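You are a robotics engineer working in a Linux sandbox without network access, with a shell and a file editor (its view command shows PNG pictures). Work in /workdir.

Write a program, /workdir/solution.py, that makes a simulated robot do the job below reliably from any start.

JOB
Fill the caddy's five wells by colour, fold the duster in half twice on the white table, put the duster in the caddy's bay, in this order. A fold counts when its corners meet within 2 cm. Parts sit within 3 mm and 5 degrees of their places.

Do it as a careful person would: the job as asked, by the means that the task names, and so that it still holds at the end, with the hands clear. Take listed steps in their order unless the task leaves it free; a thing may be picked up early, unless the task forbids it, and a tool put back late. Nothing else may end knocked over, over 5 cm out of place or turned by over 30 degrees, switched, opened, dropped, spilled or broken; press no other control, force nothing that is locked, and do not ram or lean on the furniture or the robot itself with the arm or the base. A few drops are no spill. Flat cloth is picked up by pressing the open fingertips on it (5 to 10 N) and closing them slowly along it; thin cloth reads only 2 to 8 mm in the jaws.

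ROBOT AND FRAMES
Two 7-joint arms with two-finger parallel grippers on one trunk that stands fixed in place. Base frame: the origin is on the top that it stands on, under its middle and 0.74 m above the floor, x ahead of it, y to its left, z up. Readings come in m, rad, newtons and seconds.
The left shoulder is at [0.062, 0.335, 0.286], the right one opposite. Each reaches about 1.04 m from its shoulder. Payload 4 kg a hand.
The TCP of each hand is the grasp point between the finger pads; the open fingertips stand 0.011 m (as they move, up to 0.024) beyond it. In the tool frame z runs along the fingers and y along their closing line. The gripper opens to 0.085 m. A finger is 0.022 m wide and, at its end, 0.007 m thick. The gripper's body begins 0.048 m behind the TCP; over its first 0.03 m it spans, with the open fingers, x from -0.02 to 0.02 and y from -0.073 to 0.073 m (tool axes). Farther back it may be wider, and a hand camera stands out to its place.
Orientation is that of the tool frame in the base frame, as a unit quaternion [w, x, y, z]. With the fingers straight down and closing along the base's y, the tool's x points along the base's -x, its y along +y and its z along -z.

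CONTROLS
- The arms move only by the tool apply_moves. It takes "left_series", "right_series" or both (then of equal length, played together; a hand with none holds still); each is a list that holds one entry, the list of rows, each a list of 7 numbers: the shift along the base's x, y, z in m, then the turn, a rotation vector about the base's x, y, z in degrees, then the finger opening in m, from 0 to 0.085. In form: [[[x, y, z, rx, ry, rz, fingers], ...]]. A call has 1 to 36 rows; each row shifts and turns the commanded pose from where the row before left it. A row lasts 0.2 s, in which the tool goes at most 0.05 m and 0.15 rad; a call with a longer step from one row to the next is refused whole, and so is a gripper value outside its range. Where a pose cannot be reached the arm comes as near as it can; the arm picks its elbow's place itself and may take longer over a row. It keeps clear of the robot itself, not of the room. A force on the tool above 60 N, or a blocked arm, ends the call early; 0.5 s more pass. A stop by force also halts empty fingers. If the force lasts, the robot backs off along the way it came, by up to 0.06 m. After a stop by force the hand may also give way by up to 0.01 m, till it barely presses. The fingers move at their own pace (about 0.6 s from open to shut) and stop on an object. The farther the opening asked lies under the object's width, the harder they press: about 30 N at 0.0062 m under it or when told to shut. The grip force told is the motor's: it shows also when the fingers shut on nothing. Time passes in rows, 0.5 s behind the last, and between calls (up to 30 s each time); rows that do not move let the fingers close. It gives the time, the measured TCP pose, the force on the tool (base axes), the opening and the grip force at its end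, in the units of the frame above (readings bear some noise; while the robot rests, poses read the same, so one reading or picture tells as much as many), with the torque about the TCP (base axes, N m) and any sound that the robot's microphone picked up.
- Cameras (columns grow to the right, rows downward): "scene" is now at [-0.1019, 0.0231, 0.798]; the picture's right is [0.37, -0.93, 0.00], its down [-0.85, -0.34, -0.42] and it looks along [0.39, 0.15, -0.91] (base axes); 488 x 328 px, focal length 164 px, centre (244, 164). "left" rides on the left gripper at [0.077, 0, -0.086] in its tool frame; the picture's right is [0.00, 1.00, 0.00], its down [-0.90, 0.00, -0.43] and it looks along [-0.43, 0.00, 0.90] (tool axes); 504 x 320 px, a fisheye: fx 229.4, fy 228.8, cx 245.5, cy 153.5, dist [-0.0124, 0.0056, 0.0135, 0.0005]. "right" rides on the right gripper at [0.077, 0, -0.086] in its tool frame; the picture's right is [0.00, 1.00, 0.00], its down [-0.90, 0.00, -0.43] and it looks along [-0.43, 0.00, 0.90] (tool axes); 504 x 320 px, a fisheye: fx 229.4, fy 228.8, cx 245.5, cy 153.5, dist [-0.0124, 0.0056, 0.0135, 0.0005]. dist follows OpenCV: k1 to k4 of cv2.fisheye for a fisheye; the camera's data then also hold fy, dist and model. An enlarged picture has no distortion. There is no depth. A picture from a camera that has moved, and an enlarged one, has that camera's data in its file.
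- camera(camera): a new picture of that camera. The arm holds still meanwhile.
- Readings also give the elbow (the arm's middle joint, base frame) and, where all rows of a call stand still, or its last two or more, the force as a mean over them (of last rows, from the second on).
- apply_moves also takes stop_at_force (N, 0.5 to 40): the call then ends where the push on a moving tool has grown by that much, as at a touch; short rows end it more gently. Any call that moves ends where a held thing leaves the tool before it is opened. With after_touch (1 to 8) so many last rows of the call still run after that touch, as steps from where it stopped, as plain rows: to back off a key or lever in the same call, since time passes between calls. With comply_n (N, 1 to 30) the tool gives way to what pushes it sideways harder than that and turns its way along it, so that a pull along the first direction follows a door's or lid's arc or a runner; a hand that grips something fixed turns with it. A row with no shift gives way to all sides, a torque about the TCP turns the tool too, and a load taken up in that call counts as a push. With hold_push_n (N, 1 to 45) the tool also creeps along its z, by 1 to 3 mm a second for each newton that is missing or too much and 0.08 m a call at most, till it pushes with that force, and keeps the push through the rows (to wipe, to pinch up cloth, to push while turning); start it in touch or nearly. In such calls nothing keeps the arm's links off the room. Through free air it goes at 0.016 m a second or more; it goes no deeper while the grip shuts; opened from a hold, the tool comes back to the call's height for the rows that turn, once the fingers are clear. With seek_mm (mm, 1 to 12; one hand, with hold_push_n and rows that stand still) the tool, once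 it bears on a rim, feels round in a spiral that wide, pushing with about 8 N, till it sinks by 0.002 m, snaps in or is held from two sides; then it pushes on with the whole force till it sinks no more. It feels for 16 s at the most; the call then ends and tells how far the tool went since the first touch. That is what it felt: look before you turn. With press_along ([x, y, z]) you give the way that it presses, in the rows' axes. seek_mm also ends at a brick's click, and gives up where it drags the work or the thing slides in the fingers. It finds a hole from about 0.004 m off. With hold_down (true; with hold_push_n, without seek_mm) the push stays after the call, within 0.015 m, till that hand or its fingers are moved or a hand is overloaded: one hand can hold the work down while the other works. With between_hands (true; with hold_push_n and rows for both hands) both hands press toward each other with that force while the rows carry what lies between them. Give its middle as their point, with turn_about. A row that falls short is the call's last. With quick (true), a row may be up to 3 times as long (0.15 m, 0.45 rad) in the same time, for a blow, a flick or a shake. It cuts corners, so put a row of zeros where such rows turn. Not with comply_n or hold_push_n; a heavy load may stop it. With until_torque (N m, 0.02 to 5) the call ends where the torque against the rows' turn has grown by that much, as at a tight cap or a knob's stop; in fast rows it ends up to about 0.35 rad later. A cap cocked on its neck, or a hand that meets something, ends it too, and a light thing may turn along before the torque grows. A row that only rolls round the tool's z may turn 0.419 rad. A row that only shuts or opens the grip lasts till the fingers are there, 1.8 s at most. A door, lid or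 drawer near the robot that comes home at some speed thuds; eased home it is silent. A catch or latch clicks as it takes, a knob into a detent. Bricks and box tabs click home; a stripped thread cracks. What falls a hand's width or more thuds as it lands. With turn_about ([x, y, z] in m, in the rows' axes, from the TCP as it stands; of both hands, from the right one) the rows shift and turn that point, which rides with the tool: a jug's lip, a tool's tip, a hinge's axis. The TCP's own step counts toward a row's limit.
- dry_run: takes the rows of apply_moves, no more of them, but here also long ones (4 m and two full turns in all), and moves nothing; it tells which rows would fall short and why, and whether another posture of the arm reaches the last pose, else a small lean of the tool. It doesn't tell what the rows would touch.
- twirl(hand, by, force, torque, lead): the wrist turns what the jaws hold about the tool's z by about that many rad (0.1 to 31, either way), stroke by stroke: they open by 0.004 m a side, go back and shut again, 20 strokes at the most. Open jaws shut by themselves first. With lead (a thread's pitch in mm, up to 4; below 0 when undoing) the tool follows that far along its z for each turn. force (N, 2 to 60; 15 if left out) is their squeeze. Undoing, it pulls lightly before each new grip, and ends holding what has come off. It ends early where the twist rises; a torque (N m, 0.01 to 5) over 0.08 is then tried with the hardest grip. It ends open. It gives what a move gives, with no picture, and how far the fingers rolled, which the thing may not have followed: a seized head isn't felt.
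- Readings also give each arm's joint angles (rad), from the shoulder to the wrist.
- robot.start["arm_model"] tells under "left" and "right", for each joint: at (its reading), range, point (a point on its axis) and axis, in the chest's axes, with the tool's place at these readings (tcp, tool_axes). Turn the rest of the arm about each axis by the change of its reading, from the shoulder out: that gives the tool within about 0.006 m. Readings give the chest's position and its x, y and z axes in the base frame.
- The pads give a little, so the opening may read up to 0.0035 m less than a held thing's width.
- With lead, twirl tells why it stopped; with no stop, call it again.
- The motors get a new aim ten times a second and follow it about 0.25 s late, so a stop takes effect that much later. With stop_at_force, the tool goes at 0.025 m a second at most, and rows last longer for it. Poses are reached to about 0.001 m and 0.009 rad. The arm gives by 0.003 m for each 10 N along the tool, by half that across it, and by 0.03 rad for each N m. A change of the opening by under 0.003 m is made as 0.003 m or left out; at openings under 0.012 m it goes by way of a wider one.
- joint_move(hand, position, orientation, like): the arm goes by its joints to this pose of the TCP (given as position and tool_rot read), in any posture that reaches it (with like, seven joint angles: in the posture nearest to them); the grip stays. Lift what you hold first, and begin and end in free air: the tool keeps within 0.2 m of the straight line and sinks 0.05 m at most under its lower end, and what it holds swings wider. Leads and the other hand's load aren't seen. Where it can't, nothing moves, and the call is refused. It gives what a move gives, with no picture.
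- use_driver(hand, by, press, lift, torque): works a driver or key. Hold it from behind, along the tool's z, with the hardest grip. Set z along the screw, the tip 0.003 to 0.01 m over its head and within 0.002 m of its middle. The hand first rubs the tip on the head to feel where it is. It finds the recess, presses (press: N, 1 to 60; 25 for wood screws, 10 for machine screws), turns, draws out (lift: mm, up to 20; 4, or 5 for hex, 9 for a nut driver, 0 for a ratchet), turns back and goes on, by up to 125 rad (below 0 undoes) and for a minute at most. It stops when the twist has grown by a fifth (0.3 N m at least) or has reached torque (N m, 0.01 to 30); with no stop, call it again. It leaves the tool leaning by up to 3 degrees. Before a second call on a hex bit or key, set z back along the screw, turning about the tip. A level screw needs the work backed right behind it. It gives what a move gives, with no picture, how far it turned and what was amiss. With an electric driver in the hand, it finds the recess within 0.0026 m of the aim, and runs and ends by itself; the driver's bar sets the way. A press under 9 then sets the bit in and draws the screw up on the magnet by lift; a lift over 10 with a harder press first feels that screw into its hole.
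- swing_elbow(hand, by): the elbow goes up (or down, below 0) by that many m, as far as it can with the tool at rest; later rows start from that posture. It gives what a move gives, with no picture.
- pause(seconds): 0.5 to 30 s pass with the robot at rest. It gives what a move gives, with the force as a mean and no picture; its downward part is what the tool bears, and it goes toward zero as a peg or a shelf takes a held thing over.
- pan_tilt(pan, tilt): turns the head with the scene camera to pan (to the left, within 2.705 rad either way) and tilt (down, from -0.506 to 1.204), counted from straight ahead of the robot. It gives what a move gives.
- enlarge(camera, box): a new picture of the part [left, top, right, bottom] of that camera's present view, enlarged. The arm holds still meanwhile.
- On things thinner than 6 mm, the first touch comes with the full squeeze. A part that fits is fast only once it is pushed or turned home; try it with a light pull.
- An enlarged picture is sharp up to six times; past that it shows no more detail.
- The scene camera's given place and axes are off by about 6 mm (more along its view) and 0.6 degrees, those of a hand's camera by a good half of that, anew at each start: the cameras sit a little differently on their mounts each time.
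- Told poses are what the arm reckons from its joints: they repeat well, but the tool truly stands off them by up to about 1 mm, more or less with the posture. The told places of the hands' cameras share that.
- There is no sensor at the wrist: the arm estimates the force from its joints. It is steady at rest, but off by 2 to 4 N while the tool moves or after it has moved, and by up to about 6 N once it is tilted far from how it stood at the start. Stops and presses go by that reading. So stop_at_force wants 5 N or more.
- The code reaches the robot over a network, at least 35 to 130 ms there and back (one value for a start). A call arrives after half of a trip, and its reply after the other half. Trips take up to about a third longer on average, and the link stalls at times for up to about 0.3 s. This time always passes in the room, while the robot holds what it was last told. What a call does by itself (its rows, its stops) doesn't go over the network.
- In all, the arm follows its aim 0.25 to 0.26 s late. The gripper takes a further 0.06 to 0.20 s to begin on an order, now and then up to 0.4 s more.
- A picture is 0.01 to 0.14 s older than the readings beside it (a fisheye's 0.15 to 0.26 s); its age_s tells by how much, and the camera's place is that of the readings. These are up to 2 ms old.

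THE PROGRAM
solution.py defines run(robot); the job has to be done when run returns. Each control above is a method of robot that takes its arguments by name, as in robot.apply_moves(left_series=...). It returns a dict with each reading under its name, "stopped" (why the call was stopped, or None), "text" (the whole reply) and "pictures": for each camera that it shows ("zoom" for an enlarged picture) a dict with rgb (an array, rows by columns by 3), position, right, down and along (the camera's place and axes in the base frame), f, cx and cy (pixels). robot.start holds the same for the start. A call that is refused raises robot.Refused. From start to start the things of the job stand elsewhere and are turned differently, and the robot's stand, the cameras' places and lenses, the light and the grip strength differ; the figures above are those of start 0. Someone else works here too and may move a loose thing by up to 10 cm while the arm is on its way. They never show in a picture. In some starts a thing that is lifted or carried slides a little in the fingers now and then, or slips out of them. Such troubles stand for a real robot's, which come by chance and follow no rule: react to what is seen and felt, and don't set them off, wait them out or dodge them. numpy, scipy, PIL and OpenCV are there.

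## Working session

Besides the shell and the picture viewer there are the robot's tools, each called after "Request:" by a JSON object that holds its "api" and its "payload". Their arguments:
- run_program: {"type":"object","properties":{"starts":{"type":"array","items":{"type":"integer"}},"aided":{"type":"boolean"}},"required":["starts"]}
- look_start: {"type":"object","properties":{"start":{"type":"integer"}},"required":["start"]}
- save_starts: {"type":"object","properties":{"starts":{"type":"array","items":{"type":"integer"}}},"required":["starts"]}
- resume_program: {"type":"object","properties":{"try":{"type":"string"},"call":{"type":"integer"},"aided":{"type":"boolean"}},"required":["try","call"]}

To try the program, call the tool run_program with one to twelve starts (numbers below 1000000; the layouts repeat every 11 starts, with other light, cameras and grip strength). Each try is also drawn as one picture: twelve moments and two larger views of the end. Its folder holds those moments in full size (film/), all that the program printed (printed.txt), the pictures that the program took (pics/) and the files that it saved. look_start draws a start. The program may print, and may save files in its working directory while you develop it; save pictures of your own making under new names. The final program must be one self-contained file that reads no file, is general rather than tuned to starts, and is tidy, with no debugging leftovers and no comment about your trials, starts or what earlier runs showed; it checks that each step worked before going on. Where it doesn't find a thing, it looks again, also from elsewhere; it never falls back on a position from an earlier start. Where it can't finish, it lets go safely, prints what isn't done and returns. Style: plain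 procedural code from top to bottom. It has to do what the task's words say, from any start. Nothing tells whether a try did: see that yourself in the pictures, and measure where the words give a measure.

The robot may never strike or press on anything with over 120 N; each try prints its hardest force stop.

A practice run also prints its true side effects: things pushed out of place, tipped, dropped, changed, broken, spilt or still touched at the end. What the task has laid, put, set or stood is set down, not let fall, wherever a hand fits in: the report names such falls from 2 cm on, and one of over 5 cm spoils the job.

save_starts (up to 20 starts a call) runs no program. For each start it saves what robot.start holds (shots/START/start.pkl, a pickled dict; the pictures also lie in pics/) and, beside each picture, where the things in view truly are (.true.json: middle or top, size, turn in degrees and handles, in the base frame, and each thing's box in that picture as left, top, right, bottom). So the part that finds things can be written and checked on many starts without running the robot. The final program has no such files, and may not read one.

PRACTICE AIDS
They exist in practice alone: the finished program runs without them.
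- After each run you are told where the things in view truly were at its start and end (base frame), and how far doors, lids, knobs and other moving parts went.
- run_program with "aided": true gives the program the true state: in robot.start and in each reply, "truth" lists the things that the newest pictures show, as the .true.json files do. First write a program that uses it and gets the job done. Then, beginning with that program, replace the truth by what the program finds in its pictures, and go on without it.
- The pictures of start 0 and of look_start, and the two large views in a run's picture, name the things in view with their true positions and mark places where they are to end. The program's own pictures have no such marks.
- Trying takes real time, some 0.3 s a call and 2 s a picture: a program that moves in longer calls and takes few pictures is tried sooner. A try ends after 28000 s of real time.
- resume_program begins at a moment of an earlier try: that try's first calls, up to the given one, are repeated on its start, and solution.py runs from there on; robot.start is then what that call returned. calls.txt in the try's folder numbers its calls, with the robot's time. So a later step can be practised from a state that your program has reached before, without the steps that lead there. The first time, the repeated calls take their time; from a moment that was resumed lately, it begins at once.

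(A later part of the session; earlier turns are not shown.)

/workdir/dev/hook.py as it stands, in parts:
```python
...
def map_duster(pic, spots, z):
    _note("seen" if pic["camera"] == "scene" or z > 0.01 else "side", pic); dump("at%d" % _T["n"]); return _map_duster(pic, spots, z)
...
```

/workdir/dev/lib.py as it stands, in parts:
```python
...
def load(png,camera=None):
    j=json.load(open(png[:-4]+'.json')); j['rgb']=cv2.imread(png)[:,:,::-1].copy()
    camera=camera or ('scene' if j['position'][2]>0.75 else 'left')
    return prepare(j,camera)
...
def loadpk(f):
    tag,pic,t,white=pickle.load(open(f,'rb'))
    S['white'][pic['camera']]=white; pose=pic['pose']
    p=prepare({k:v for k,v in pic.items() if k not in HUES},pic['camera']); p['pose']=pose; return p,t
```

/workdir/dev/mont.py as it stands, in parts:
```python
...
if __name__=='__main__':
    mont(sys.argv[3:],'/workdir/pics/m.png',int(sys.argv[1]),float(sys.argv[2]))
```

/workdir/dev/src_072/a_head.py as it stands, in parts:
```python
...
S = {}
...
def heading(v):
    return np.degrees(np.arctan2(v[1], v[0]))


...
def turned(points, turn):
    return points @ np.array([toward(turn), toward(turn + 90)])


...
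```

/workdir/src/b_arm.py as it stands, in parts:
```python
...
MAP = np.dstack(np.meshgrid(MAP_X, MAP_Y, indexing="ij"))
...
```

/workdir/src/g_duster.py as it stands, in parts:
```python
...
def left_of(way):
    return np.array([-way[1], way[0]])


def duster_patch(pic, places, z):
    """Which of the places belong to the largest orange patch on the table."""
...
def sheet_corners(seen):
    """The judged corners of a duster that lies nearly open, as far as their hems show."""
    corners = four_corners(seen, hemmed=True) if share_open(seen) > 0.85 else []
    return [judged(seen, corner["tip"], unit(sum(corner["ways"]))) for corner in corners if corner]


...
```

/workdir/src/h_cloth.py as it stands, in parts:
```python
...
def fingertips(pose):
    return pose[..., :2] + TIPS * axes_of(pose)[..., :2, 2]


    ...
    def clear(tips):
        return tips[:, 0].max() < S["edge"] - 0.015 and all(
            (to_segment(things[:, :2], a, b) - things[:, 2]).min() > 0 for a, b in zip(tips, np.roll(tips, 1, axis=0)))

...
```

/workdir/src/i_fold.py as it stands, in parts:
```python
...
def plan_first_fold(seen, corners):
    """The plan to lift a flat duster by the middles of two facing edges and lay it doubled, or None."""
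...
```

Request:
{"api": "run_program", "payload": {"starts": [25,26,27,28,29,31,33,34,36,37,38,39], "aided": true}}

```text
start 25: the program ran to its end; ended at 953 s after 576 calls; force stops 0; side effects: none; picture: runs/074_start25/film.png
truly, at the start (base frame, m): glue stick middle [0.175, -0.187, 0.046], turned -120.0 degrees; oil bottle middle [0.348, -0.262, 0.044], turned -55.0 degrees; nozzle tube middle [0.2, -0.097, 0.031], turned 152.0 degrees; paste bottle middle [0.142, -0.119, 0.035], turned 180.0 degrees; grease pot middle [0.17, -0.031, 0.025], turned -135.0 degrees; duster middle [0.239, 0.192, 0.022], its own corners [[0.286, 0.185, 0.001], [0.235, 0.277, 0.001], [0.283, 0.231, 0.066], [0.191, 0.05, 0.001]], 20% lying open; white table top [0.09, 0.2, 0.0], turned -90.0 degrees; caddy's bay top [0.272, 0.525, 0.004], turned -90.0 degrees; care caddy middle [0.24, 0.525, 0.011], turned 90.0 degrees
truly, at the end (base frame, m): glue stick middle [0.132, 0.438, 0.05], turned 47.0 degrees; oil bottle middle [0.133, 0.482, 0.048], turned 10.0 degrees; nozzle tube middle [0.133, 0.524, 0.035], turned -52.0 degrees; paste bottle middle [0.133, 0.565, 0.039], turned -12.0 degrees; grease pot middle [0.133, 0.61, 0.029], turned 32.0 degrees; duster middle [0.264, 0.531, 0.01], its own corners [[0.224, 0.602, 0.005], [0.198, 0.61, 0.005], [0.179, 0.597, 0.006], [0.266, 0.529, 0.005]], 26% lying open; white table top [0.09, 0.2, 0.0], turned -90.0 degrees; caddy's bay top [0.271, 0.526, 0.004], turned -90.0 degrees; care caddy middle [0.239, 0.526, 0.011], turned 90.0 degrees

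start 26: the program ran to its end; ended at 869 s after 508 calls; force stops 0; side effects: none; picture: runs/074_start26/film.png
truly, at the start (base frame, m): glue stick middle [0.225, -0.04, 0.046], turned -166.0 degrees; oil bottle middle [0.364, 0.069, 0.044], turned -101.0 degrees; nozzle tube middle [0.066, -0.2, 0.031], turned 100.0 degrees; paste bottle middle [0.392, -0.232, 0.035], turned -137.0 degrees; grease pot middle [0.186, 0.043, 0.025], turned 23.0 degrees; duster middle [0.295, 0.25, 0.021], its own corners [[0.33, 0.265, 0.001], [0.254, 0.355, 0.001], [0.351, 0.279, 0.001], [0.233, 0.133, 0.001]], 24% lying open; white table top [0.14, 0.25, 0.0], turned -90.0 degrees; caddy's bay top [0.323, 0.575, 0.004], turned -90.0 degrees; care caddy middle [0.29, 0.575, 0.011], turned 90.0 degrees
truly, at the end (base frame, m): glue stick middle [0.182, 0.492, 0.05], turned -130.0 degrees; oil bottle middle [0.183, 0.536, 0.048], turned 31.0 degrees; nozzle tube middle [0.183, 0.578, 0.035], turned 159.0 degrees; paste bottle middle [0.184, 0.618, 0.039], turned -49.0 degrees; grease pot middle [0.184, 0.663, 0.029], turned 172.0 degrees; duster middle [0.324, -0.115, 0.013], its own corners [[0.236, -0.097, 0.003], [0.368, 0.069, 0.01], [0.351, -0.174, 0.001], [0.277, -0.277, 0.001]], 52% lying open; white table top [0.14, 0.25, 0.0], turned -90.0 degrees; caddy's bay top [0.321, 0.578, 0.004], turned -91.0 degrees; care caddy middle [0.288, 0.579, 0.011], turned 89.0 degrees
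Not done: practice time is up

start 27: the program ran to its end; ended at 1092 s after 643 calls; force stops 0; side effects: none; picture: runs/074_start27/film.png
truly, at the start (base frame, m): glue stick middle [0.399, -0.113, 0.046], turned 24.0 degrees; oil bottle middle [0.136, -0.067, 0.044], turned 113.0 degrees; nozzle tube middle [0.057, -0.186, 0.031], turned -156.0 degrees; paste bottle middle [0.291, -0.051, 0.035], turned 125.0 degrees; grease pot middle [0.36, -0.196, 0.025], turned 2.0 degrees; duster middle [0.194, 0.183, 0.02], its own corners [[0.241, 0.183, 0.001], [0.206, 0.267, 0.001], [0.252, 0.182, 0.009], [0.159, 0.054, 0.001]], 22% lying open; white table top [0.09, 0.2, 0.0], turned -90.0 degrees; caddy's bay top [0.272, 0.525, 0.004], turned -90.0 degrees; care caddy middle [0.24, 0.525, 0.011], turned 90.0 degrees
truly, at the end (base frame, m): grease pot middle [0.135, 0.605, 0.029], turned 150.0 degrees; duster middle [0.281, -0.008, 0.003], its own corners [[0.107, 0.127, 0.001], [0.41, 0.154, 0.001], [0.452, -0.153, -0.002], [0.214, -0.074, 0.01]], 90% lying open; white table top [0.09, 0.2, 0.0], turned -90.0 degrees; caddy's bay top [0.273, 0.524, 0.004], turned -90.0 degrees; care caddy middle [0.24, 0.524, 0.011], turned 90.0 degrees
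Not done: practice time is up

start 28: the program ran to its end; ended at 1042 s after 628 calls; force stops 0; side effects: none; picture: runs/074_start28/film.png
truly, at the start (base frame, m): glue stick middle [0.192, -0.19, 0.046], turned -105.0 degrees; oil bottle middle [0.142, -0.022, 0.044], turned 65.0 degrees; nozzle tube middle [0.192, -0.247, 0.031], turned 102.0 degrees; paste bottle middle [0.303, -0.017, 0.035], turned 100.0 degrees; grease pot middle [0.247, -0.221, 0.025], turned -171.0 degrees; duster middle [0.189, 0.199, 0.027], its own corners [[0.253, 0.183, 0.004], [0.197, 0.267, 0.001], [0.245, 0.222, 0.059], [0.17, 0.071, 0.001]], 21% lying open; white table top [0.09, 0.2, 0.0], turned -90.0 degrees; caddy's bay top [0.273, 0.525, 0.004], turned -90.0 degrees; care caddy middle [0.24, 0.525, 0.011], turned 90.0 degrees
truly, at the end (base frame, m): grease pot middle [0.14, 0.612, 0.029], turned -10.0 degrees; duster middle [0.265, 0.001, 0.002], its own corners [[0.417, 0.164, 0.001], [0.11, 0.144, 0.01], [0.122, -0.146, 0.001], [0.422, -0.147, 0.005]], 97% lying open; white table top [0.09, 0.2, 0.0], turned -90.0 degrees; caddy's bay top [0.276, 0.528, 0.004], turned -91.0 degrees; care caddy middle [0.243, 0.528, 0.011], turned 89.0 degrees
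Not done: practice time is up

start 29: the program ran to its end; ended at 960 s after 567 calls; force stops 0; side effects: none; picture: runs/074_start29/film.png
truly, at the start (base frame, m): glue stick middle [0.264, -0.217, 0.046], turned 178.0 degrees; oil bottle middle [0.276, -0.042, 0.044], turned 107.0 degrees; nozzle tube middle [0.12, -0.145, 0.031], turned 101.0 degrees; paste bottle middle [0.344, -0.031, 0.035], turned 20.0 degrees; grease pot middle [0.243, -0.106, 0.025], turned -117.0 degrees; duster middle [0.244, 0.222, 0.019], its own corners [[0.285, 0.235, 0.001], [0.192, 0.279, 0.001], [0.274, 0.278, 0.025], [0.281, 0.085, 0.001]], 21% lying open; white table top [0.09, 0.2, 0.0], turned -90.0 degrees; caddy's bay top [0.273, 0.525, 0.004], turned -90.0 degrees; care caddy middle [0.24, 0.525, 0.011], turned 90.0 degrees
truly, at the end (base frame, m): grease pot middle [0.133, 0.602, 0.029], turned 39.0 degrees; duster middle [0.234, -0.017, 0.002], its own corners [[0.102, 0.163, 0.001], [0.407, 0.109, 0.001], [0.366, -0.195, 0.001], [0.055, -0.143, 0.007]], 99% lying open; white table top [0.09, 0.2, 0.0], turned -90.0 degrees; caddy's bay top [0.272, 0.522, 0.004], turned -89.0 degrees; care caddy middle [0.24, 0.522, 0.011], turned 91.0 degrees
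Not done: practice time is up

start 31: the program ran to its end; ended at 873 s after 500 calls; force stops 0; side effects: none; picture: runs/074_start31/film.png
truly, at the start (base frame, m): glue stick middle [0.407, 0.006, 0.046], turned 58.0 degrees; oil bottle middle [0.279, 0.029, 0.044], turned 135.0 degrees; nozzle tube middle [0.089, 0.097, 0.031], turned -44.0 degrees; paste bottle middle [0.116, -0.143, 0.035], turned -83.0 degrees; grease pot middle [0.224, -0.139, 0.025], turned -49.0 degrees; duster middle [0.305, 0.26, 0.019], its own corners [[0.35, 0.271, 0.001], [0.277, 0.361, 0.001], [0.365, 0.286, 0.018], [0.252, 0.136, 0.001]], 22% lying open; white table top [0.14, 0.3, 0.0], turned -90.0 degrees; caddy's bay top [0.323, 0.625, 0.004], turned -90.0 degrees; care caddy middle [0.29, 0.625, 0.011], turned 90.0 degrees
truly, at the end (base frame, m): glue stick middle [0.192, 0.53, 0.05], turned -169.0 degrees; oil bottle middle [0.191, 0.573, 0.048], turned -125.0 degrees; grease pot middle [0.189, 0.7, 0.029], turned 112.0 degrees; duster middle [0.274, -0.008, 0.002], its own corners [[0.14, 0.17, 0.006], [0.101, -0.139, 0.001], [0.406, -0.185, 0.001], [0.452, 0.121, 0.001]], 99% lying open; white table top [0.14, 0.3, 0.0], turned -90.0 degrees; caddy's bay top [0.327, 0.62, 0.004], turned -89.0 degrees; care caddy middle [0.295, 0.62, 0.011], turned 91.0 degrees; leaflet middle [-0.057, 0.617, 0.133], turned 103.0 degrees
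Not done: practice time is up

start 33: the program ran to its end; ended at 1051 s after 656 calls; force stops 0; side effects: none; picture: runs/074_start33/film.png
truly, at the start (base frame, m): glue stick middle [0.2, -0.156, 0.046], turned 148.0 degrees; oil bottle middle [0.321, -0.166, 0.044], turned 172.0 degrees; nozzle tube middle [0.341, 0.064, 0.031], turned -173.0 degrees; paste bottle middle [0.297, 0.059, 0.035], turned 175.0 degrees; grease pot middle [0.155, -0.233, 0.025], turned 61.0 degrees; duster middle [0.21, 0.152, 0.023], its own corners [[0.247, 0.157, 0.001], [0.182, 0.23, 0.001], [0.243, 0.175, 0.001], [0.152, 0.025, 0.001]], 18% lying open; white table top [0.09, 0.2, 0.0], turned -90.0 degrees; caddy's bay top [0.273, 0.525, 0.004], turned -90.0 degrees; care caddy middle [0.24, 0.525, 0.011], turned 90.0 degrees
truly, at the end (base frame, m): glue stick middle [0.136, 0.431, 0.05], turned -100.0 degrees; oil bottle middle [0.136, 0.474, 0.048], turned -35.0 degrees; nozzle tube middle [0.136, 0.516, 0.035], turned -84.0 degrees; paste bottle middle [0.135, 0.556, 0.039], turned -46.0 degrees; grease pot middle [0.134, 0.602, 0.029], turned 97.0 degrees; duster middle [0.261, 0.527, 0.009], its own corners [[0.195, 0.601, 0.011], [0.184, 0.576, 0.018], [0.174, 0.598, 0.005], [0.194, 0.6, 0.008]], 26% lying open; white table top [0.09, 0.2, 0.0], turned -90.0 degrees; caddy's bay top [0.273, 0.522, 0.004], turned -89.0 degrees; care caddy middle [0.24, 0.521, 0.011], turned 91.0 degrees

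start 34: the program ran to its end; ended at 945 s after 591 calls; force stops 0; side effects: none; picture: runs/074_start34/film.png
truly, at the start (base frame, m): glue stick middle [0.164, -0.013, 0.046], turned -62.0 degrees; oil bottle middle [0.273, -0.199, 0.044], turned -73.0 degrees; nozzle tube middle [0.386, 0.027, 0.031], turned 91.0 degrees; paste bottle middle [0.239, -0.145, 0.035], turned 139.0 degrees; grease pot middle [0.345, -0.156, 0.025], turned 98.0 degrees; duster middle [0.313, 0.157, 0.023], its own corners [[0.365, 0.163, 0.001], [0.3, 0.26, 0.001], [0.365, 0.179, 0.041], [0.243, 0.056, 0.001]], 20% lying open; white table top [0.14, 0.2, 0.0], turned -90.0 degrees; caddy's bay top [0.322, 0.525, 0.004], turned -90.0 degrees; care caddy middle [0.29, 0.525, 0.011], turned 90.0 degrees
truly, at the end (base frame, m): glue stick middle [0.187, 0.431, 0.05], turned 102.0 degrees; grease pot middle [0.185, 0.602, 0.029], turned -105.0 degrees; duster middle [0.298, 0.012, 0.002], its own corners [[0.447, -0.145, 0.007], [0.451, 0.161, 0.019], [0.148, 0.166, 0.001], [0.145, -0.134, 0.001]], 99% lying open; white table top [0.14, 0.2, 0.0], turned -90.0 degrees; caddy's bay top [0.324, 0.522, 0.004], turned -89.0 degrees; care caddy middle [0.291, 0.522, 0.011], turned 91.0 degrees
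Not done: practice time is up

start 36: the program ran to its end; ended at 1016 s after 624 calls; force stops 0; side effects: none; picture: runs/074_start36/film.png
truly, at the start (base frame, m): glue stick middle [0.175, -0.187, 0.046], turned -120.0 degrees; oil bottle middle [0.348, -0.262, 0.044], turned -55.0 degrees; nozzle tube middle [0.2, -0.097, 0.031], turned 152.0 degrees; paste bottle middle [0.142, -0.119, 0.035], turned 180.0 degrees; grease pot middle [0.17, -0.031, 0.025], turned -135.0 degrees; duster middle [0.239, 0.192, 0.022], its own corners [[0.286, 0.185, 0.001], [0.235, 0.277, 0.001], [0.283, 0.231, 0.066], [0.191, 0.05, 0.001]], 20% lying open; white table top [0.09, 0.2, 0.0], turned -90.0 degrees; caddy's bay top [0.272, 0.525, 0.004], turned -90.0 degrees; care caddy middle [0.24, 0.525, 0.011], turned 90.0 degrees
truly, at the end (base frame, m): glue stick middle [0.138, 0.429, 0.05], turned -53.0 degrees; grease pot middle [0.136, 0.601, 0.029], turned 33.0 degrees; duster middle [0.259, 0.003, 0.003], its own corners [[0.101, -0.126, 0.001], [0.397, -0.156, 0.01], [0.418, 0.152, 0.004], [0.115, 0.138, 0.001]], 93% lying open; white table top [0.09, 0.2, 0.0], turned -90.0 degrees; caddy's bay top [0.274, 0.521, 0.004], turned -89.0 degrees; care caddy middle [0.242, 0.52, 0.011], turned 91.0 degrees
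Not done: practice time is up

start 37: the program ran to its end; ended at 871 s after 496 calls; force stops 0; side effects: none; picture: runs/074_start37/film.png
truly, at the start (base frame, m): glue stick middle [0.225, -0.04, 0.046], turned -166.0 degrees; oil bottle middle [0.364, 0.069, 0.044], turned -101.0 degrees; nozzle tube middle [0.066, -0.2, 0.031], turned 100.0 degrees; paste bottle middle [0.392, -0.232, 0.035], turned -137.0 degrees; grease pot middle [0.186, 0.043, 0.025], turned 23.0 degrees; duster middle [0.295, 0.25, 0.021], its own corners [[0.33, 0.266, 0.001], [0.254, 0.355, 0.001], [0.351, 0.279, 0.001], [0.233, 0.134, 0.001]], 24% lying open; white table top [0.14, 0.25, 0.0], turned -90.0 degrees; caddy's bay top [0.322, 0.575, 0.004], turned -90.0 degrees; care caddy middle [0.29, 0.575, 0.011], turned 90.0 degrees
truly, at the end (base frame, m): duster middle [0.323, -0.06, 0.007], its own corners [[0.136, -0.087, 0.001], [0.282, 0.118, 0.012], [0.476, 0.0, 0.007], [0.366, -0.079, 0.001]], 63% lying open; white table top [0.14, 0.25, 0.0], turned -90.0 degrees; caddy's bay top [0.324, 0.573, 0.004], turned -90.0 degrees; care caddy middle [0.292, 0.573, 0.011], turned 90.0 degrees
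Not done: practice time is up

start 38: the program ran to its end; ended at 883 s after 486 calls; force stops 0; side effects: none; picture: runs/074_start38/film.png
truly, at the start (base frame, m): glue stick middle [0.399, -0.113, 0.046], turned 24.0 degrees; oil bottle middle [0.136, -0.067, 0.044], turned 113.0 degrees; nozzle tube middle [0.057, -0.186, 0.031], turned -156.0 degrees; paste bottle middle [0.291, -0.051, 0.035], turned 125.0 degrees; grease pot middle [0.36, -0.196, 0.025], turned 2.0 degrees; duster middle [0.194, 0.183, 0.02], its own corners [[0.241, 0.183, 0.001], [0.206, 0.267, 0.001], [0.252, 0.182, 0.009], [0.159, 0.054, 0.001]], 22% lying open; white table top [0.09, 0.2, 0.0], turned -90.0 degrees; caddy's bay top [0.273, 0.525, 0.004], turned -90.0 degrees; care caddy middle [0.24, 0.525, 0.011], turned 90.0 degrees
truly, at the end (base frame, m): grease pot middle [0.138, 0.617, 0.029], turned 152.0 degrees; duster middle [0.238, 0.013, 0.004], its own corners [[0.389, 0.172, 0.001], [0.377, -0.132, 0.001], [0.169, -0.125, 0.003], [0.152, 0.119, 0.003]], 82% lying open; white table top [0.09, 0.2, 0.0], turned -90.0 degrees; caddy's bay top [0.274, 0.53, 0.004], turned -91.0 degrees; care caddy middle [0.241, 0.531, 0.011], turned 89.0 degrees
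Not done: practice time is up

start 39: the program ran to its end; ended at 875 s after 481 calls; force stops 0; side effects: none; picture: runs/074_start39/film.png
truly, at the start (base frame, m): glue stick middle [0.192, -0.19, 0.046], turned -105.0 degrees; oil bottle middle [0.142, -0.022, 0.044], turned 65.0 degrees; nozzle tube middle [0.192, -0.247, 0.031], turned 102.0 degrees; paste bottle middle [0.303, -0.017, 0.035], turned 100.0 degrees; grease pot middle [0.247, -0.221, 0.025], turned -171.0 degrees; duster middle [0.189, 0.199, 0.027], its own corners [[0.253, 0.183, 0.004], [0.197, 0.267, 0.001], [0.245, 0.222, 0.059], [0.17, 0.071, 0.001]], 21% lying open; white table top [0.09, 0.2, 0.0], turned -90.0 degrees; caddy's bay top [0.272, 0.525, 0.004], turned -90.0 degrees; care caddy middle [0.24, 0.525, 0.011], turned 90.0 degrees
truly, at the end (base frame, m): duster middle [0.236, 0.054, 0.007], its own corners [[0.116, -0.107, 0.003], [0.385, 0.015, 0.013], [0.37, 0.13, 0.001], [0.234, 0.106, 0.001]], 52% lying open; white table top [0.09, 0.2, 0.0], turned -90.0 degrees; caddy's bay top [0.272, 0.531, 0.004], turned -91.0 degrees; care caddy middle [0.24, 0.531, 0.011], turned 89.0 degrees
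Not done: practice time is up
```

```bash
cd /workdir && python3 dev/seq.py 074
```

```text
074_start25 STOP(drop) STOP(drop) 347s] V10 | 1:0.2 ce P36 | 2:0.54 cr+hr/150 P64,59 | 3:0.59 cr+hr/150^ P36,45 UW | 4:0.53 ce P31 | 5:0.63 cC+cC/216 P28,25 | 6:0.97 FFFF z5.3.4.13 L20 str23 | 7:0.96 FFFF z5.15.4.13 L17 str20 | 8:0.97 FFFF z5.6.4.13 L4 unc1 P20 | 10:0.99 FFFF z5.6.4.12 L5 unc1 P25 | 12:0.97 FFFF z5.6.4.9 L8 unc1 P20 | 14:0.97 FFFF z5.6.4.6 L5 FOLD1 P45,45 | 16:0.5 N1 z1.1.4.8 d8,14 FOLD2 P39,64 | 19:0.26 N2 z2.2.6.1 d16 FOLD3 P92 BAY | 21:0.26 INBAY d110 953s] wall 1487 cpu 53

074_start26 236s] V01 | 1:0.24 c P27 | 2:0.57 h0+c45/116^ P68,20 | 3:0.53 h0+c45/148 P27,14 | 4:0.74 cC+cC/216 P0,31 P24 UW | 5:0.98 HFFR z1.3.1.1 cC+cC/216 P27,20 | 6:0.92 FRHF z1.3.1.1 cC+cC/216^ P75,37 | 7:0.99 FFFF z1.4.1.1 L6 str9 | 9:1.0 FFFF z1.4.1.1 L6 str9 | 11:1.0 FFFF z1.4.1.1 L2 FOLD1 P24,24 | 13:0.51 N1 z1.1.1.1 d6,8 FOLD2 P37,75 | 16:0.26 N2 z1.1.1.14 d36 FOLD3 P99 BAY | 18:0.25 INBAY d105 ce P31 | 19:0.4 ce P24 | 20:0.52 869s] wall 1495 cpu 53

074_start27 438s] V11 | 1:0.22 ce P43 | 2:0.38 hr+cr/150 P24,27 | 3:0.77 c45+h0/178^ P32,32 UW | 4:0.89 FF cC+cC/216^ P32,0 P16 LAIDX UW | 5:0.95 FRFR z1.1.1.1 iron iron PARK PARK | 6:0.93 FRFR z1.1.1.1 iron | 7:0.93 FRFR z1.1.1.1 unc1 P24 | 8:0.94 FHFR z1.1.1.1 c45+h0/176^ P19,27 UW | 9:0.87 FF cC+cC/216^ P27,24 | 10:0.97 RHFR z1.1.1.1 c45+c45/214^ P24,19 UW | 11:0.96 HFRF z1.1.1.1 c45+h0/182 P24,27 UW | 12:0.87 FR c45+h0/142^ P24,24 | 13:0.9 1092s] wall 1524 cpu 59

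074_start28 STOP(drop) STOP(drop) 389s] V00 | 1:0.21 ce P35 | 2:0.46 c45+h0/154^ P12,93 P32 | 3:0.73 cC+cC/216^ P29,17 | 4:0.47 hr+cr/150^ P35,43 | 5:0.49 cC+cC/216 P29,32 | 6:0.95 FFRF z1.12.1.2 iron iron | 7:0.99 FFFF z1.10.1.4 L9 unc1 P32 | 9:0.99 FFFF z1.11.1.4 L8 unc1 P23 | 11:0.99 FFFF z1.11.1.4 L7 unc1 P32 | 13:0.99 FFFF z1.11.1.4 L7 unc1 P29 | 15:0.99 FFFF z1.11.1.4 L7 unc1 P23 | 17:0.99 FFFF z1.11.1.4 L7 unc1 P23 | 19:0.98 FFFF z1.11.1.4 L7 unc1 P23 | 21:0.99 FFFF z1.11.1.4 L6 cC+cC/216^ P32,12 P29 UW | 23:0.97 1042s] wall 1446 cpu 68

074_start29 STOP(?) 329s] V10 | 1:0.21 ce P31 | 2:0.39 hr+cr/120^ P35,59 UW | 3:0.28 ce P39 | 4:0.3 cr+hr/120^ P27,35 | 5:0.67 hr+cr/150^ P20,39 UW | 6:0.58 cC+cC/216^ P27,23 | 7:0.96 FFFR z4.1.1.17 iron STOP(drop) iron | 8:0.98 FFFR z4.1.1.17 iron iron | 9:0.98 FFFF z3.1.1.17 L16 cC+cC/216^ P8,23 P39 LAIDX UW | 10:0.93 FFFF z1.1.1.5 L31 str34 | 11:0.98 FFFF z1.1.1.9 L12 unc1 P23 | 13:0.98 FFFF z1.1.1.7 L8 str11 | 15:0.99 FFFF z1.1.1.8 L7 unc1 P39 | 17:0.99 960s] wall 1424 cpu 52

074_start31 240s] V11 | 1:0.22 ce P55 | 2:0.34 h0+h0/154^ P32,40 | 3:0.46 c45+h0/128 P15,29 STOP(drop) LAIDX | 4:0.35 ce P40 | 5:0.42 cr+hr/150 P40,76 UW | 6:0.54 c45+h0/126^ P0,29 P25 | 7:0.65 cC+cC/216^ P25,25 UW | 8:0.9 RFFF z5.1.1.1 iron iron | 9:0.88 FFFF z6.1.1.1 L47 str50 | 10:0.9 FFF cC+cC/216^ P25,40 UW | 11:0.99 RFFF z7.1.1.1 iron iron | 12:1.0 FFFF z8.1.1.1 L5 unc1 P21 | 14:0.99 FFFF z6.1.1.1 L6 str9 | 16:0.99 872s] wall 1324 cpu 49

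074_start33 STOP(drop) STOP(drop) 426s] V10 | 1:0.19 ce P27 | 2:0.48 cr+hr/150 P40,32 UW | 3:0.63 c45+h0/144^ P27,64 UW | 4:0.84 FF cC+cC/216^ P4,24 P20 LAIDX UW | 5:0.94 FFF cC+cC/216^ P27,24 | 6:0.93 RFFF z1.4.11.3 iron iron | 7:0.95 RFFF z1.4.11.3 iron iron | 8:0.96 FFFF z1.4.11.3 L27 str30 | 9:0.99 FFFF z2.4.11.2 L9 unc1 P0 | 11:0.98 FFFF z2.4.7.2 L6 str9 | 13:0.99 FFFF z1.4.7.1 L3 FOLD1 P24,56 | 15:0.5 N1 z2.8.6.1 d8,14 FOLD2 P32,44 | 18:0.28 N2 z4.9.1.3 d25 FOLD3 P60 BAY | 20:0.26 INBAY d28 1051s] wall 1507 cpu 58

074_start34 STOP(drop) 320s] V01 | 1:0.2 ce P41 | 2:0.35 ce P31 | 3:0.39 ce P43 | 4:0.34 cr+hr/150 P60,48 UW | 5:0.28 ce P41 | 6:0.49 cr+hr/150 P29,31 UW | 7:0.6 cC+cC/216^ P0,24 P24 UW | 8:0.95 RFRR z7.23.5.1 iron iron | 9:0.96 FFFR z7.24.2.1 iron iron | 10:0.96 FFFF z7.25.1.1 L12 unc1 P29 | 12:0.97 FFFF z7.20.1.1 L3 unc1 P24 | 14:0.97 FFFF z7.19.1.1 L5 unc1 P29 | 16:0.99 FFFF z6.19.1.1 L5 unc1 P24 | 18:0.99 FFFF z7.19.1.1 L7 unc1 P19 | 20:0.99 944s] wall 1482 cpu 56

074_start36 STOP(drop) STOP(drop) STOP(drop) STOP(?) 408s] V00 | 1:0.2 ce P43 | 2:0.5 cr+hr/150 P43,29 | 3:0.57 h0+c45/134^ P32,24 PARK | 4:0.74 cC+cC/216^ P8,32 P24 UW | 5:0.95 FFRF z7.19.1.1 iron iron | 6:0.96 FFFF z7.21.1.1 L16 str19 | 7:0.99 FFFF z7.22.2.1 L7 unc1 P29 | 9:1.0 FFFF z7.15.2.1 L0 unc1 P29 | 11:1.0 FFFF z7.14.2.1 L0 unc1 P29 | 13:1.0 FFFF z7.15.2.1 L0 unc1 P29 | 15:1.0 FFFF z7.12.2.1 L0 unc1 P29 | 17:1.0 FFFF z7.9.2.1 L0 unc1 P29 | 19:1.0 FFRF z7.8.2.1 cC+cC/216^ P29,12 P29 LAIDX UW | 20:0.93 1016s] wall 1323 cpu 63

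074_start37 243s] V10 | 1:0.24 c P30 | 2:0.61 cC+cC/216^ P19,22 | 3:0.97 FFFF z3.1.1.4 L14 str17 | 5:0.99 FFFF z2.1.1.4 L3 FOLD1 P48,33 | 7:0.5 N1 z1.4.1.1 d8,17 FOLD2 P41,52 | 10:0.25 c P22 | 11:0.41 ce P30 | 12:0.41 cr+hr/150 P44,30 UW | 13:0.47 c45+h0/116^ P30,44 | 14:0.81 c45+c45/366 P19,4 P22 | 15:0.41 hr+cr/150^ P15,30 STOP(drop) LAIDX | 16:0.33 cr+hr/150 P33,30 UW | 17:0.63 871s] wall 1455 cpu 48

074_start38 241s] V01 | 1:0.22 ce P43 | 2:0.3 c P29 | 3:0.4 c P25 | 4:0.47 h0+c0/178 P29,29 UW | 5:0.88 FFR cC+cC/216^ P29,0 P29 LAIDX | 6:0.93 HRFF z10.9.1.27 h0+c45/186 P61,22 LAIDX UW | 7:0.33 c P40 | 8:0.48 cr+hr/150^ P25,29 UW | 9:0.51 c45+h0/174 | 10:0.51 c20+h0/164 P32,43 | 11:0.75 hr+cr/150 P65,29 | 12:0.82 RHF cC+cC/216^ P29,32 LAIDX LAIDX | 13:0.82 882s] wall 1495 cpu 53

074_start39 250s] V11 | 1:0.21 ce P84 | 2:0.43 c0+h0/152^ P27,87 | 3:0.76 cC+cC/216^ P27,24 | 4:0.95 RFFF z5.7.3.22 iron iron STOP(drop) | 5:0.99 FFFF z5.8.1.22 L1 unc2 P33,21 | 7:1.0 FFFF z5.5.2.7 L4 FOLD1 P24,63 | 9:0.51 N1 z5.1.1.12 d13,26 FOLD2 P60,99 P87 | 12:0.27 ce P45 | 13:0.28 c P27 | 14:0.31 hr+cr/150^ P36,24 STOP(drop) LAIDX | 15:0.27 c P33 | 16:0.36 h0+c20/136^ P24,24 | 17:0.52 875s] wall 1459 cpu 39
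```

```bash
cd /workdir && grep -h "TRUE\|neat\|pinched\|raised\|fold\|over the bay\|in bay" runs/074_start25/log.txt | tail -22 | cut -c1-220; echo; grep -h "TRUE\|neat\|pinched\|raised\|fold\|over the bay\|in bay" runs/074_start26/log.txt | tail -26 | cut -c1-220; echo;  grep -h "TRUE\|neat\|pinched\|raised\|fold\|over the bay\|in bay" runs/074_start33/log.txt | tail -20 | cut -c1-220; cat > dev/mp.py <<'EOF'
# montage of raw pictures: cols width DIR:1-5,7 ...
import sys,glob,cv2,numpy as np
cols,W=int(sys.argv[1]),int(sys.argv[2]); ims=[]
for spec in sys.argv[3:]:
    d,ks=spec.split(':')
    for part in ks.split(','):
        a,b=part.split('-') if '-' in part else (part,part)
        for k in range(int(a),int(b)+1):
            for f in glob.glob('/workdir/runs/%s/s%02d_*.png'%(d,k)):
                im=cv2.imread(f); s=min(W/im.shape[1],W*0.8/im.shape[0]); im=cv2.resize(im,None,fx=s,fy=s,interpolation=cv2.INTER_AREA)
                cv2.putText(im,d[9:]+' '+f.split('/')[-1][1:-4],(3,14),0,0.5,(255,0,0),1); ims.append(im)
H=max(i.shape[0] for i in ims); rows=-(-len(ims)//cols); m=np.zeros((rows*H,cols*W,3),np.uint8)
for k,i in enumerate(ims): r,c=divmod(k,cols); m[r*H:r*H+i.shape[0],c*W:c*W+i.shape[1]]=i
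cv2.imwrite('/workdir/pics/m.png',m)
EOF
python3 dev/mp.py 6 330 074_start25:16-21 074_start26:13-18 074_start33:15-20 074_start37:7-10 074_start39:9-12
```

```text
[473 761s] TRUE 13 side [[111, 161, 5], [112, -149, 6], [418, -145, 4], [421, 167, 9]] 0.97 dist [306, 310, 310, 312, 433, 442]
[481 775s] pinched [('left', 0.0254, 0.002)] 7
[492 791s] TRUE 14 seen [[113, 163, 5], [113, -147, 6], [419, -144, 4], [421, 167, 6]] 0.97 dist [306, 308, 310, 311, 433, 440]
[496 798s] TRUE 15 side [[113, 163, 5], [113, -147, 6], [419, -144, 4], [421, 167, 6]] 0.97 dist [306, 308, 310, 311, 433, 440]
[496 798s] fold 1
[504 819s] pinched [('right', 0.026, 0.0045), ('left', 0.0269, 0.0045)] 7
[519 844s] TRUE 16 seen [[351, 152, 1], [335, -165, 1], [349, -164, 4], [353, 150, 8]] 0.5 dist [8, 14, 314, 316, 316, 317]
[519 844s] neat 1 [0.3098 0.1516 0.3125 0.1528] 0.5039
[519 844s] fold 2
[527 868s] pinched [('right', 0.0256, 0.0039), ('left', 0.0283, 0.0064)] 12
[528 868s] TRUE 17 gathered [[352, 119, 1], [343, -131, 1], [355, -125, 4], [350, 118, 9]] 0.4 dist [8, 14, 243, 244, 249, 250]
[529 868s] TRUE 18 gathered [[352, 119, 1], [343, -131, 1], [355, -125, 4], [350, 118, 9]] 0.4 dist [8, 14, 243, 244, 249, 250]
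[546 900s] TRUE 19 seen [[352, -110, 2], [347, -114, 2], [360, -105, 6], [349, -101, 1]] 0.26 dist [6, 10, 10, 13, 13, 16]
[546 900s] neat 2 [0.1554 0.15   0.1617 0.1608] 0.2653
[546 900s] fold 3
[553 916s] pinched [('left', 0.0281, 0.0092)] 12
[554 916s] TRUE 20 packed [[297, -59, 1], [291, -63, 2], [300, -58, 14], [295, -52, 1]] 0.18 dist [7, 7, 12, 13, 15, 16]
[556 920s] raised 0.0087
[560 931s] over the bay [-0.7077  0.7065] 0.0087 [ 0.2668  0.5302  0.04   45.0511  0.      0.      0.    ]
[570 946s] TRUE 21 seen [[224, 602, 5], [198, 610, 5], [179, 597, 6], [266, 529, 5]] 0.26 dist [23, 27, 45, 84, 106, 110]
[570 946s] in bay 1.0 [ 0.004  -0.0108]
[570 946s] neat 2 [0.1553 0.1675 0.1552 0.1468] 0.2535

[348 573s] TRUE 8 side [[444, -166, 1], [130, -148, 4], [148, 159, 1], [462, 142, 1]] 0.99 dist [308, 309, 314, 315, 440, 441]
[365 600s] TRUE 9 seen [[444, -166, 1], [129, -148, 4], [149, 164, 1], [462, 142, 1]] 1.0 dist [309, 313, 314, 316, 442, 443]
[369 607s] TRUE 10 side [[444, -166, 1], [129, -148, 4], [149, 164, 1], [462, 142, 1]] 1.0 dist [309, 313, 314, 316, 442, 443]
[387 636s] TRUE 11 seen [[444, -170, 1], [129, -148, 4], [149, 164, 1], [462, 143, 1]] 1.0 dist [313, 314, 314, 316, 442, 446]
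[391 643s] TRUE 12 side [[444, -170, 1], [129, -148, 4], [149, 164, 1], [462, 143, 1]] 1.0 dist [313, 314, 314, 316, 442, 446]
[391 643s] fold 1
[399 660s] pinched [('right', 0.0266, 0.0024), ('left', 0.0258, 0.0024)] 7
[414 686s] TRUE 13 seen [[390, -158, 1], [384, -157, 1], [381, 160, 1], [387, 154, 1]] 0.51 dist [6, 8, 311, 312, 317, 318]
[414 686s] neat 1 [0.308  0.1494 0.3164 0.1503] 0.4953
[414 686s] fold 2
[422 706s] pinched [('right', 0.0266, 0.0037), ('left', 0.0283, 0.0075)] 12
[423 706s] TRUE 14 gathered [[389, -123, 1], [384, -125, 1], [389, 121, 1], [392, 108, 1]] 0.39 dist [5, 13, 231, 233, 244, 246]
[424 706s] TRUE 15 gathered [[389, -123, 1], [384, -125, 1], [389, 121, 1], [392, 108, 1]] 0.39 dist [5, 13, 231, 233, 244, 246]
[440 736s] TRUE 16 seen [[403, -80, 1], [393, -87, 1], [395, -83, 1], [407, -56, 14]] 0.26 dist [4, 9, 12, 28, 32, 36]
[440 736s] neat 2 [0.1573 0.1543 0.1611 0.1621] 0.2546
[440 736s] fold 3
[447 750s] pinched [('left', 0.0282, 0.0099)] 12
[448 750s] TRUE 17 packed [[348, -30, 1], [337, -36, 1], [339, -32, 0], [359, -19, 2]] 0.19 dist [5, 9, 13, 16, 24, 28]
[450 753s] raised 0.0092
[454 763s] over the bay [-0.7109 -0.7033] 0.0044 [  0.3179   0.5772   0.04   -45.3098   0.       0.       0.    ]
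[464 780s] TRUE 18 seen [[260, 525, 5], [256, 543, 5], [256, 558, 5], [342, 502, 26]] 0.25 dist [15, 18, 33, 88, 98, 105]
[464 780s] in bay 1.0 [0.0022 0.0146]
[470 789s] pinched [('left', 0.032, 0.0031)] 10
[486 826s] TRUE 19 seen [[295, 130, 1], [317, 90, 1], [306, -88, 1], [313, -79, 3]] 0.4 dist [12, 46, 169, 178, 210, 218]
[493 838s] pinched [('right', 0.0263, 0.0024)] 10
[508 869s] TRUE 20 seen [[236, -97, 3], [368, 69, 10], [351, -174, 1], [277, -277, 1]] 0.52 dist [127, 138, 185, 212, 244, 358]

[573 896s] TRUE 13 seen [[73, -159, 1], [383, -175, 4], [404, 132, 7], [94, 152, 1]] 0.99 dist [308, 310, 311, 312, 436, 441]
[577 902s] TRUE 14 side [[73, -159, 1], [383, -175, 4], [404, 132, 7], [94, 152, 1]] 0.99 dist [308, 310, 311, 312, 436, 441]
[577 902s] fold 1
[585 923s] pinched [('right', 0.0265, 0.0024), ('left', 0.0273, 0.0056)] 7
[600 948s] TRUE 15 seen [[346, -163, 2], [350, -151, 8], [352, 159, 6], [353, 153, 1]] 0.5 dist [8, 14, 304, 310, 316, 322]
[600 948s] neat 1 [0.3086 0.1519 0.3231 0.1615] 0.5224
[600 948s] fold 2
[608 969s] pinched [('right', 0.0255, 0.0032), ('left', 0.0283, 0.0044)] 12
[609 969s] TRUE 16 gathered [[351, -127, 3], [352, -107, 10], [357, 120, 6], [359, 116, 1]] 0.38 dist [7, 21, 223, 227, 243, 247]
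[610 969s] TRUE 17 gathered [[351, -127, 3], [352, -107, 10], [357, 120, 6], [359, 116, 1]] 0.38 dist [7, 21, 223, 227, 243, 247]
[626 998s] TRUE 18 seen [[379, -86, 4], [382, -62, 9], [381, -71, 1], [377, -77, 3]] 0.28 dist [7, 9, 12, 15, 17, 25]
[626 998s] neat 2 [0.1499 0.1569 0.1635 0.1664] 0.2811
[626 998s] fold 3
[633 1013s] pinched [('left', 0.0286, 0.006)] 12
[634 1013s] TRUE 19 packed [[327, -33, 7], [331, -16, 5], [326, -19, 1], [320, -24, 1]] 0.19 dist [7, 8, 13, 14, 15, 18]
[636 1017s] raised 0.0052
[640 1028s] over the bay [-0.7069  0.7073] 0.0048 [ 0.269   0.5211  0.04   44.9862  0.      0.      0.    ]
[650 1043s] TRUE 20 seen [[195, 601, 11], [184, 576, 18], [174, 598, 5], [194, 600, 8]] 0.26 dist [3, 20, 22, 27, 28, 28]
[650 1043s] in bay 1.0 [ 0.0079 -0.0096]
[650 1043s] neat 2 [0.1541 0.1609 0.1551 0.1588] 0.2634
```

View /workdir/pics/m.png

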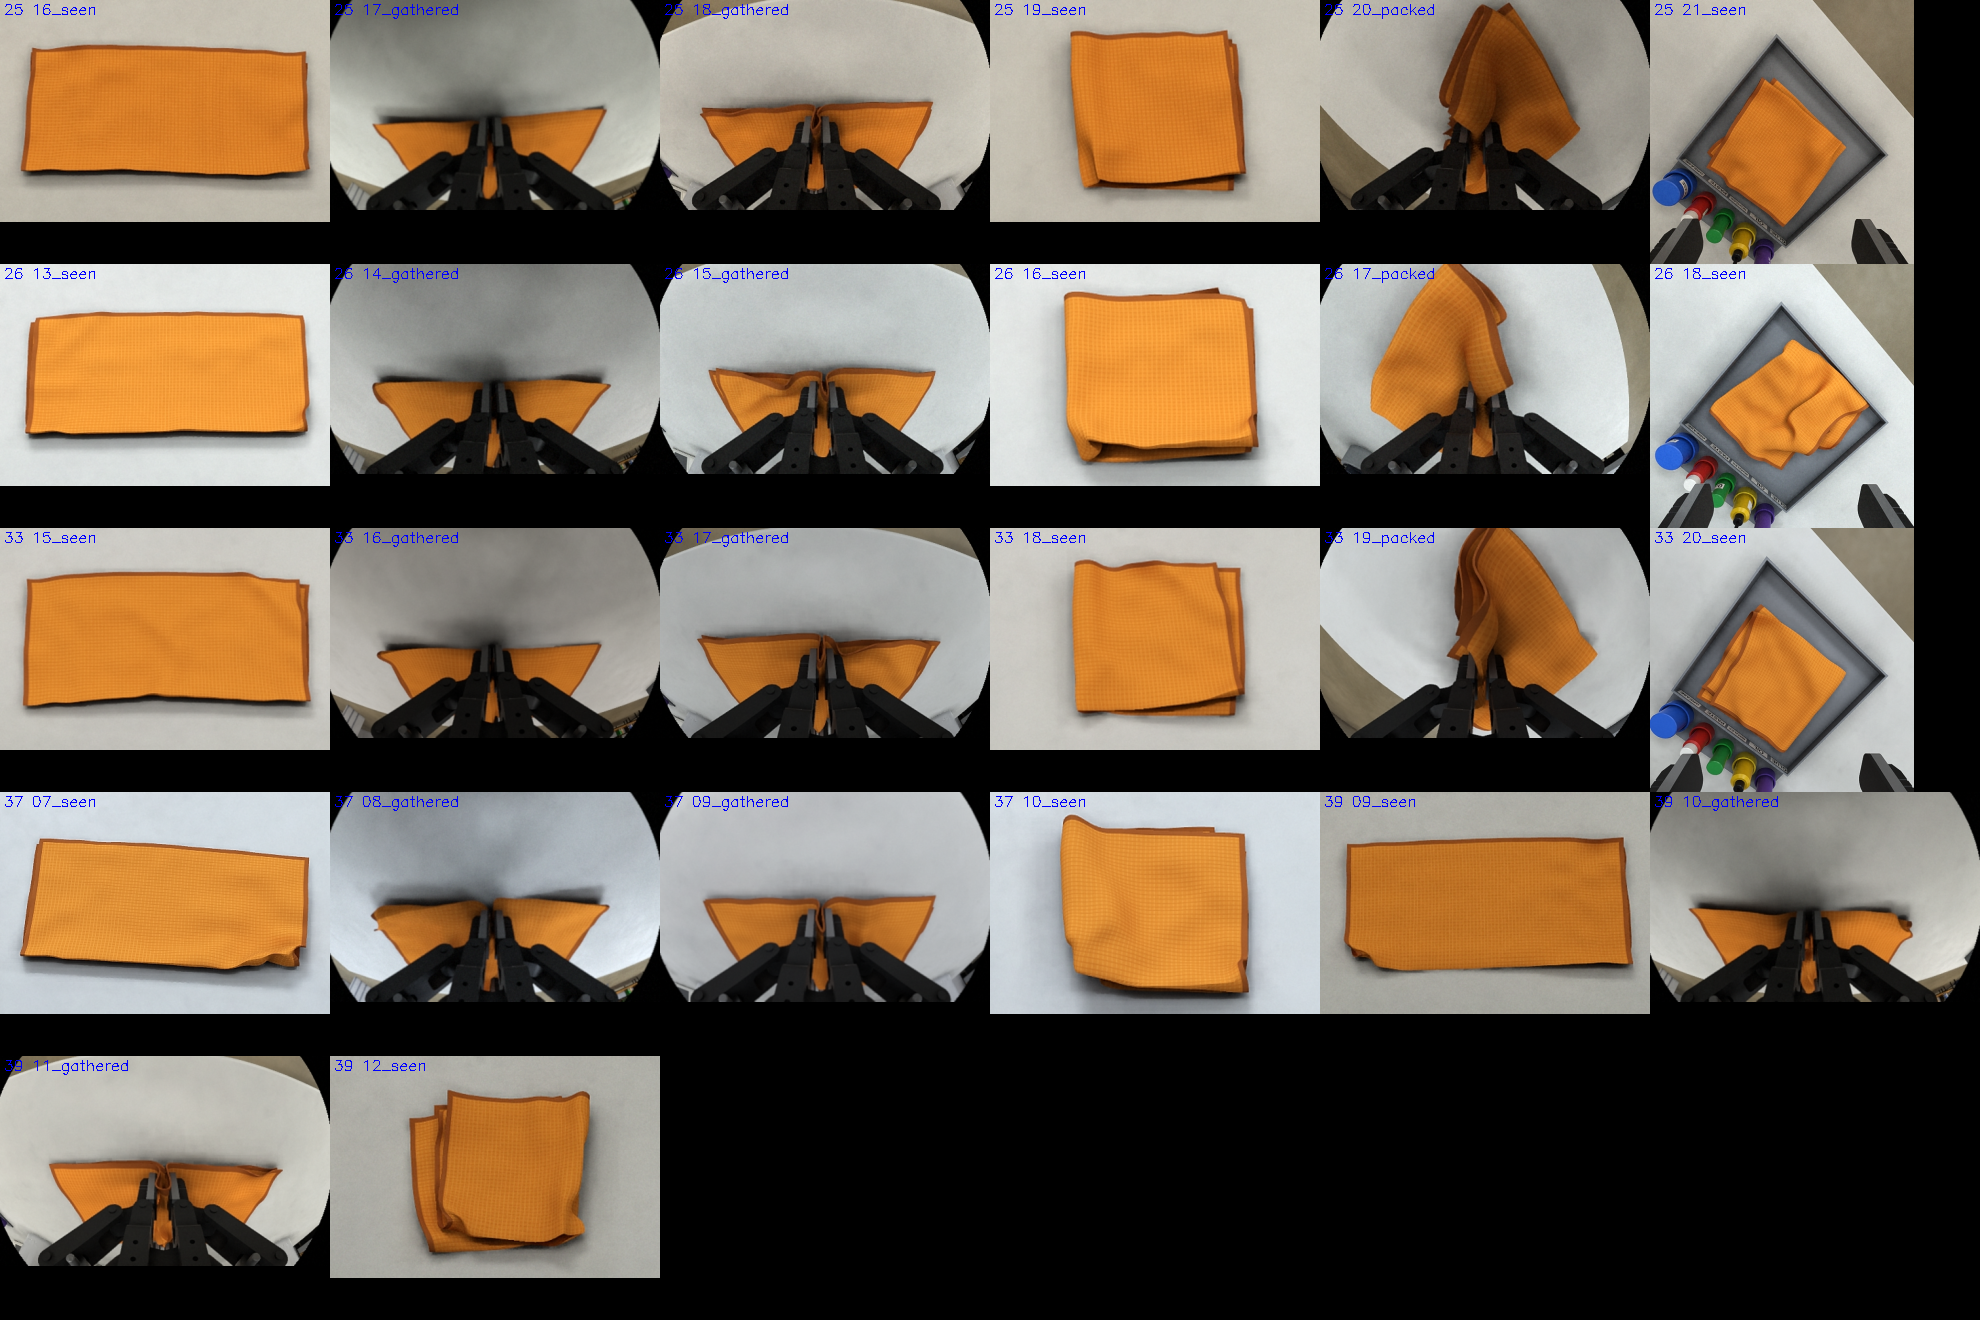

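```bash
cd /workdir && cat > dev/f4.py <<'EOF'
__name__='x'
exec(open('/workdir/dev/tv.py').read())
import re
np.set_printoptions(precision=1,suppress=True,linewidth=200)
for f in sorted(sum((glob.glob('/workdir/runs/%s*/log.txt'%a) for a in sys.argv[1:]),[])):
    d=os.path.dirname(f); L=open(f).read().split('\n')
    for i,l in enumerate(L):
        if l.endswith('] fold 1'):
            pre=[m for m in L[:i] if 'TRUE' in m and ' seen ' in m][-1]; post=next((m for m in L[i:] if 'TRUE' in m and ' seen ' in m),None)
            if not post: continue
            k0,k1=(int(re.search(r'TRUE (\d+)',m)[1]) for m in (pre,post)); call=int(pre[1:].split()[0])
            S.clear(); S.update(pickle.load(open(f'{d}/at{call}.pkl','rb')))
            p,t=loadpk(f'{d}/s{k0:02d}.pk'); seen=map_duster(p,MAP[duster_patch(p,MAP,0.002)],0.002); own=sheet_corners(seen)
            plan=plan_first_fold(seen,own); c0=np.array(t['own_corners']); c1=np.array(loadpk(f'{d}/s{k1:02d}.pk')[1]['own_corners'])
            way=plan['way']; w0=turned(way,-plan['turn']); print(d[14:],k0,'way',heading(way).round(),'turn',round(plan['turn']),[m for m in L[i:] if 'pinched' in m][0].split('pinched')[1])
            for hand,pose in plan['grips'].items():
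                spot=fingertips(pose); side=np.sign((spot-c0[:,:2].mean(0))@left_of(w0))
                ks=sorted([k for k in range(4) if side*(c0[k,:2]-c0[:,:2].mean(0))@left_of(w0)>0],key=lambda k:-c0[k,:2]@w0) # leading (bottom) first
                lead,trail=((c0[ks[0],:2]-spot)@w0*1e3,-(c0[ks[1],:2]-spot)@w0*1e3)
                e=(c1[ks[1]]-c1[ks[0]])*1e3
                print('  %5s lead %.0f z%d trail %.0f z%d -> predicted top-bottom %.0f, actual across %.0f along %.0f (pred %.0f) z %d,%d'%(hand,lead,c0[ks[0],2]*1e3,trail,c0[ks[1],2]*1e3,trail-lead,-e[:2]@way,e[:2]@left_of(way),(c0[ks[1],:2]-c0[ks[0],:2])@left_of(w0)*1e3,c1[ks[0],2]*1e3,c1[ks[1],2]*1e3))
EOF
python3 dev/f4.py 074
```

```text
074_start25 14 way -180.0 turn 0  [('right', 0.026, 0.0045), ('left', 0.0269, 0.0045)] 7
  right lead 152 z6 trail 154 z4 -> predicted top-bottom 2, actual across 14 along -1 (pred -5) z 1,4
   left lead 154 z5 trail 154 z6 -> predicted top-bottom -1, actual across 2 along 2 (pred -6) z 1,8
074_start26 11 way -180.0 turn 4  [('right', 0.0266, 0.0024), ('left', 0.0258, 0.0024)] 7
  right lead 157 z4 trail 159 z1 -> predicted top-bottom 2, actual across 6 along 1 (pred 2) z 1,1
   left lead 156 z1 trail 157 z1 -> predicted top-bottom 1, actual across 6 along 6 (pred 1) z 1,1
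074_start33 13 way -180.0 turn 4  [('right', 0.0265, 0.0024), ('left', 0.0273, 0.0056)] 7
  right lead 155 z1 trail 155 z4 -> predicted top-bottom -0, actual across 4 along -12 (pred -6) z 2,8
   left lead 157 z1 trail 154 z7 -> predicted top-bottom -3, actual across -1 along -6 (pred -2) z 1,6
074_start37 5 way -180.0 turn -1  [('right', 0.0257, 0.0048), ('left', 0.0256, 0.0033)] 7
  right lead 158 z4 trail 153 z1 -> predicted top-bottom -5, actual across 16 along 6 (pred 10) z 1,1
   left lead 156 z2 trail 157 z1 -> predicted top-bottom 1, actual across 6 along 4 (pred 1) z 1,4
074_start39 7 way -180.0 turn -9  [('right', 0.0268, 0.0024), ('left', 0.028, 0.0063)] 7
  right lead 156 z2 trail 153 z7 -> predicted top-bottom -2, actual across 7 along -2 (pred 8) z 1,12
   left lead 158 z5 trail 157 z5 -> predicted top-bottom -1, actual across 15 along -21 (pred -0) z 1,5
```

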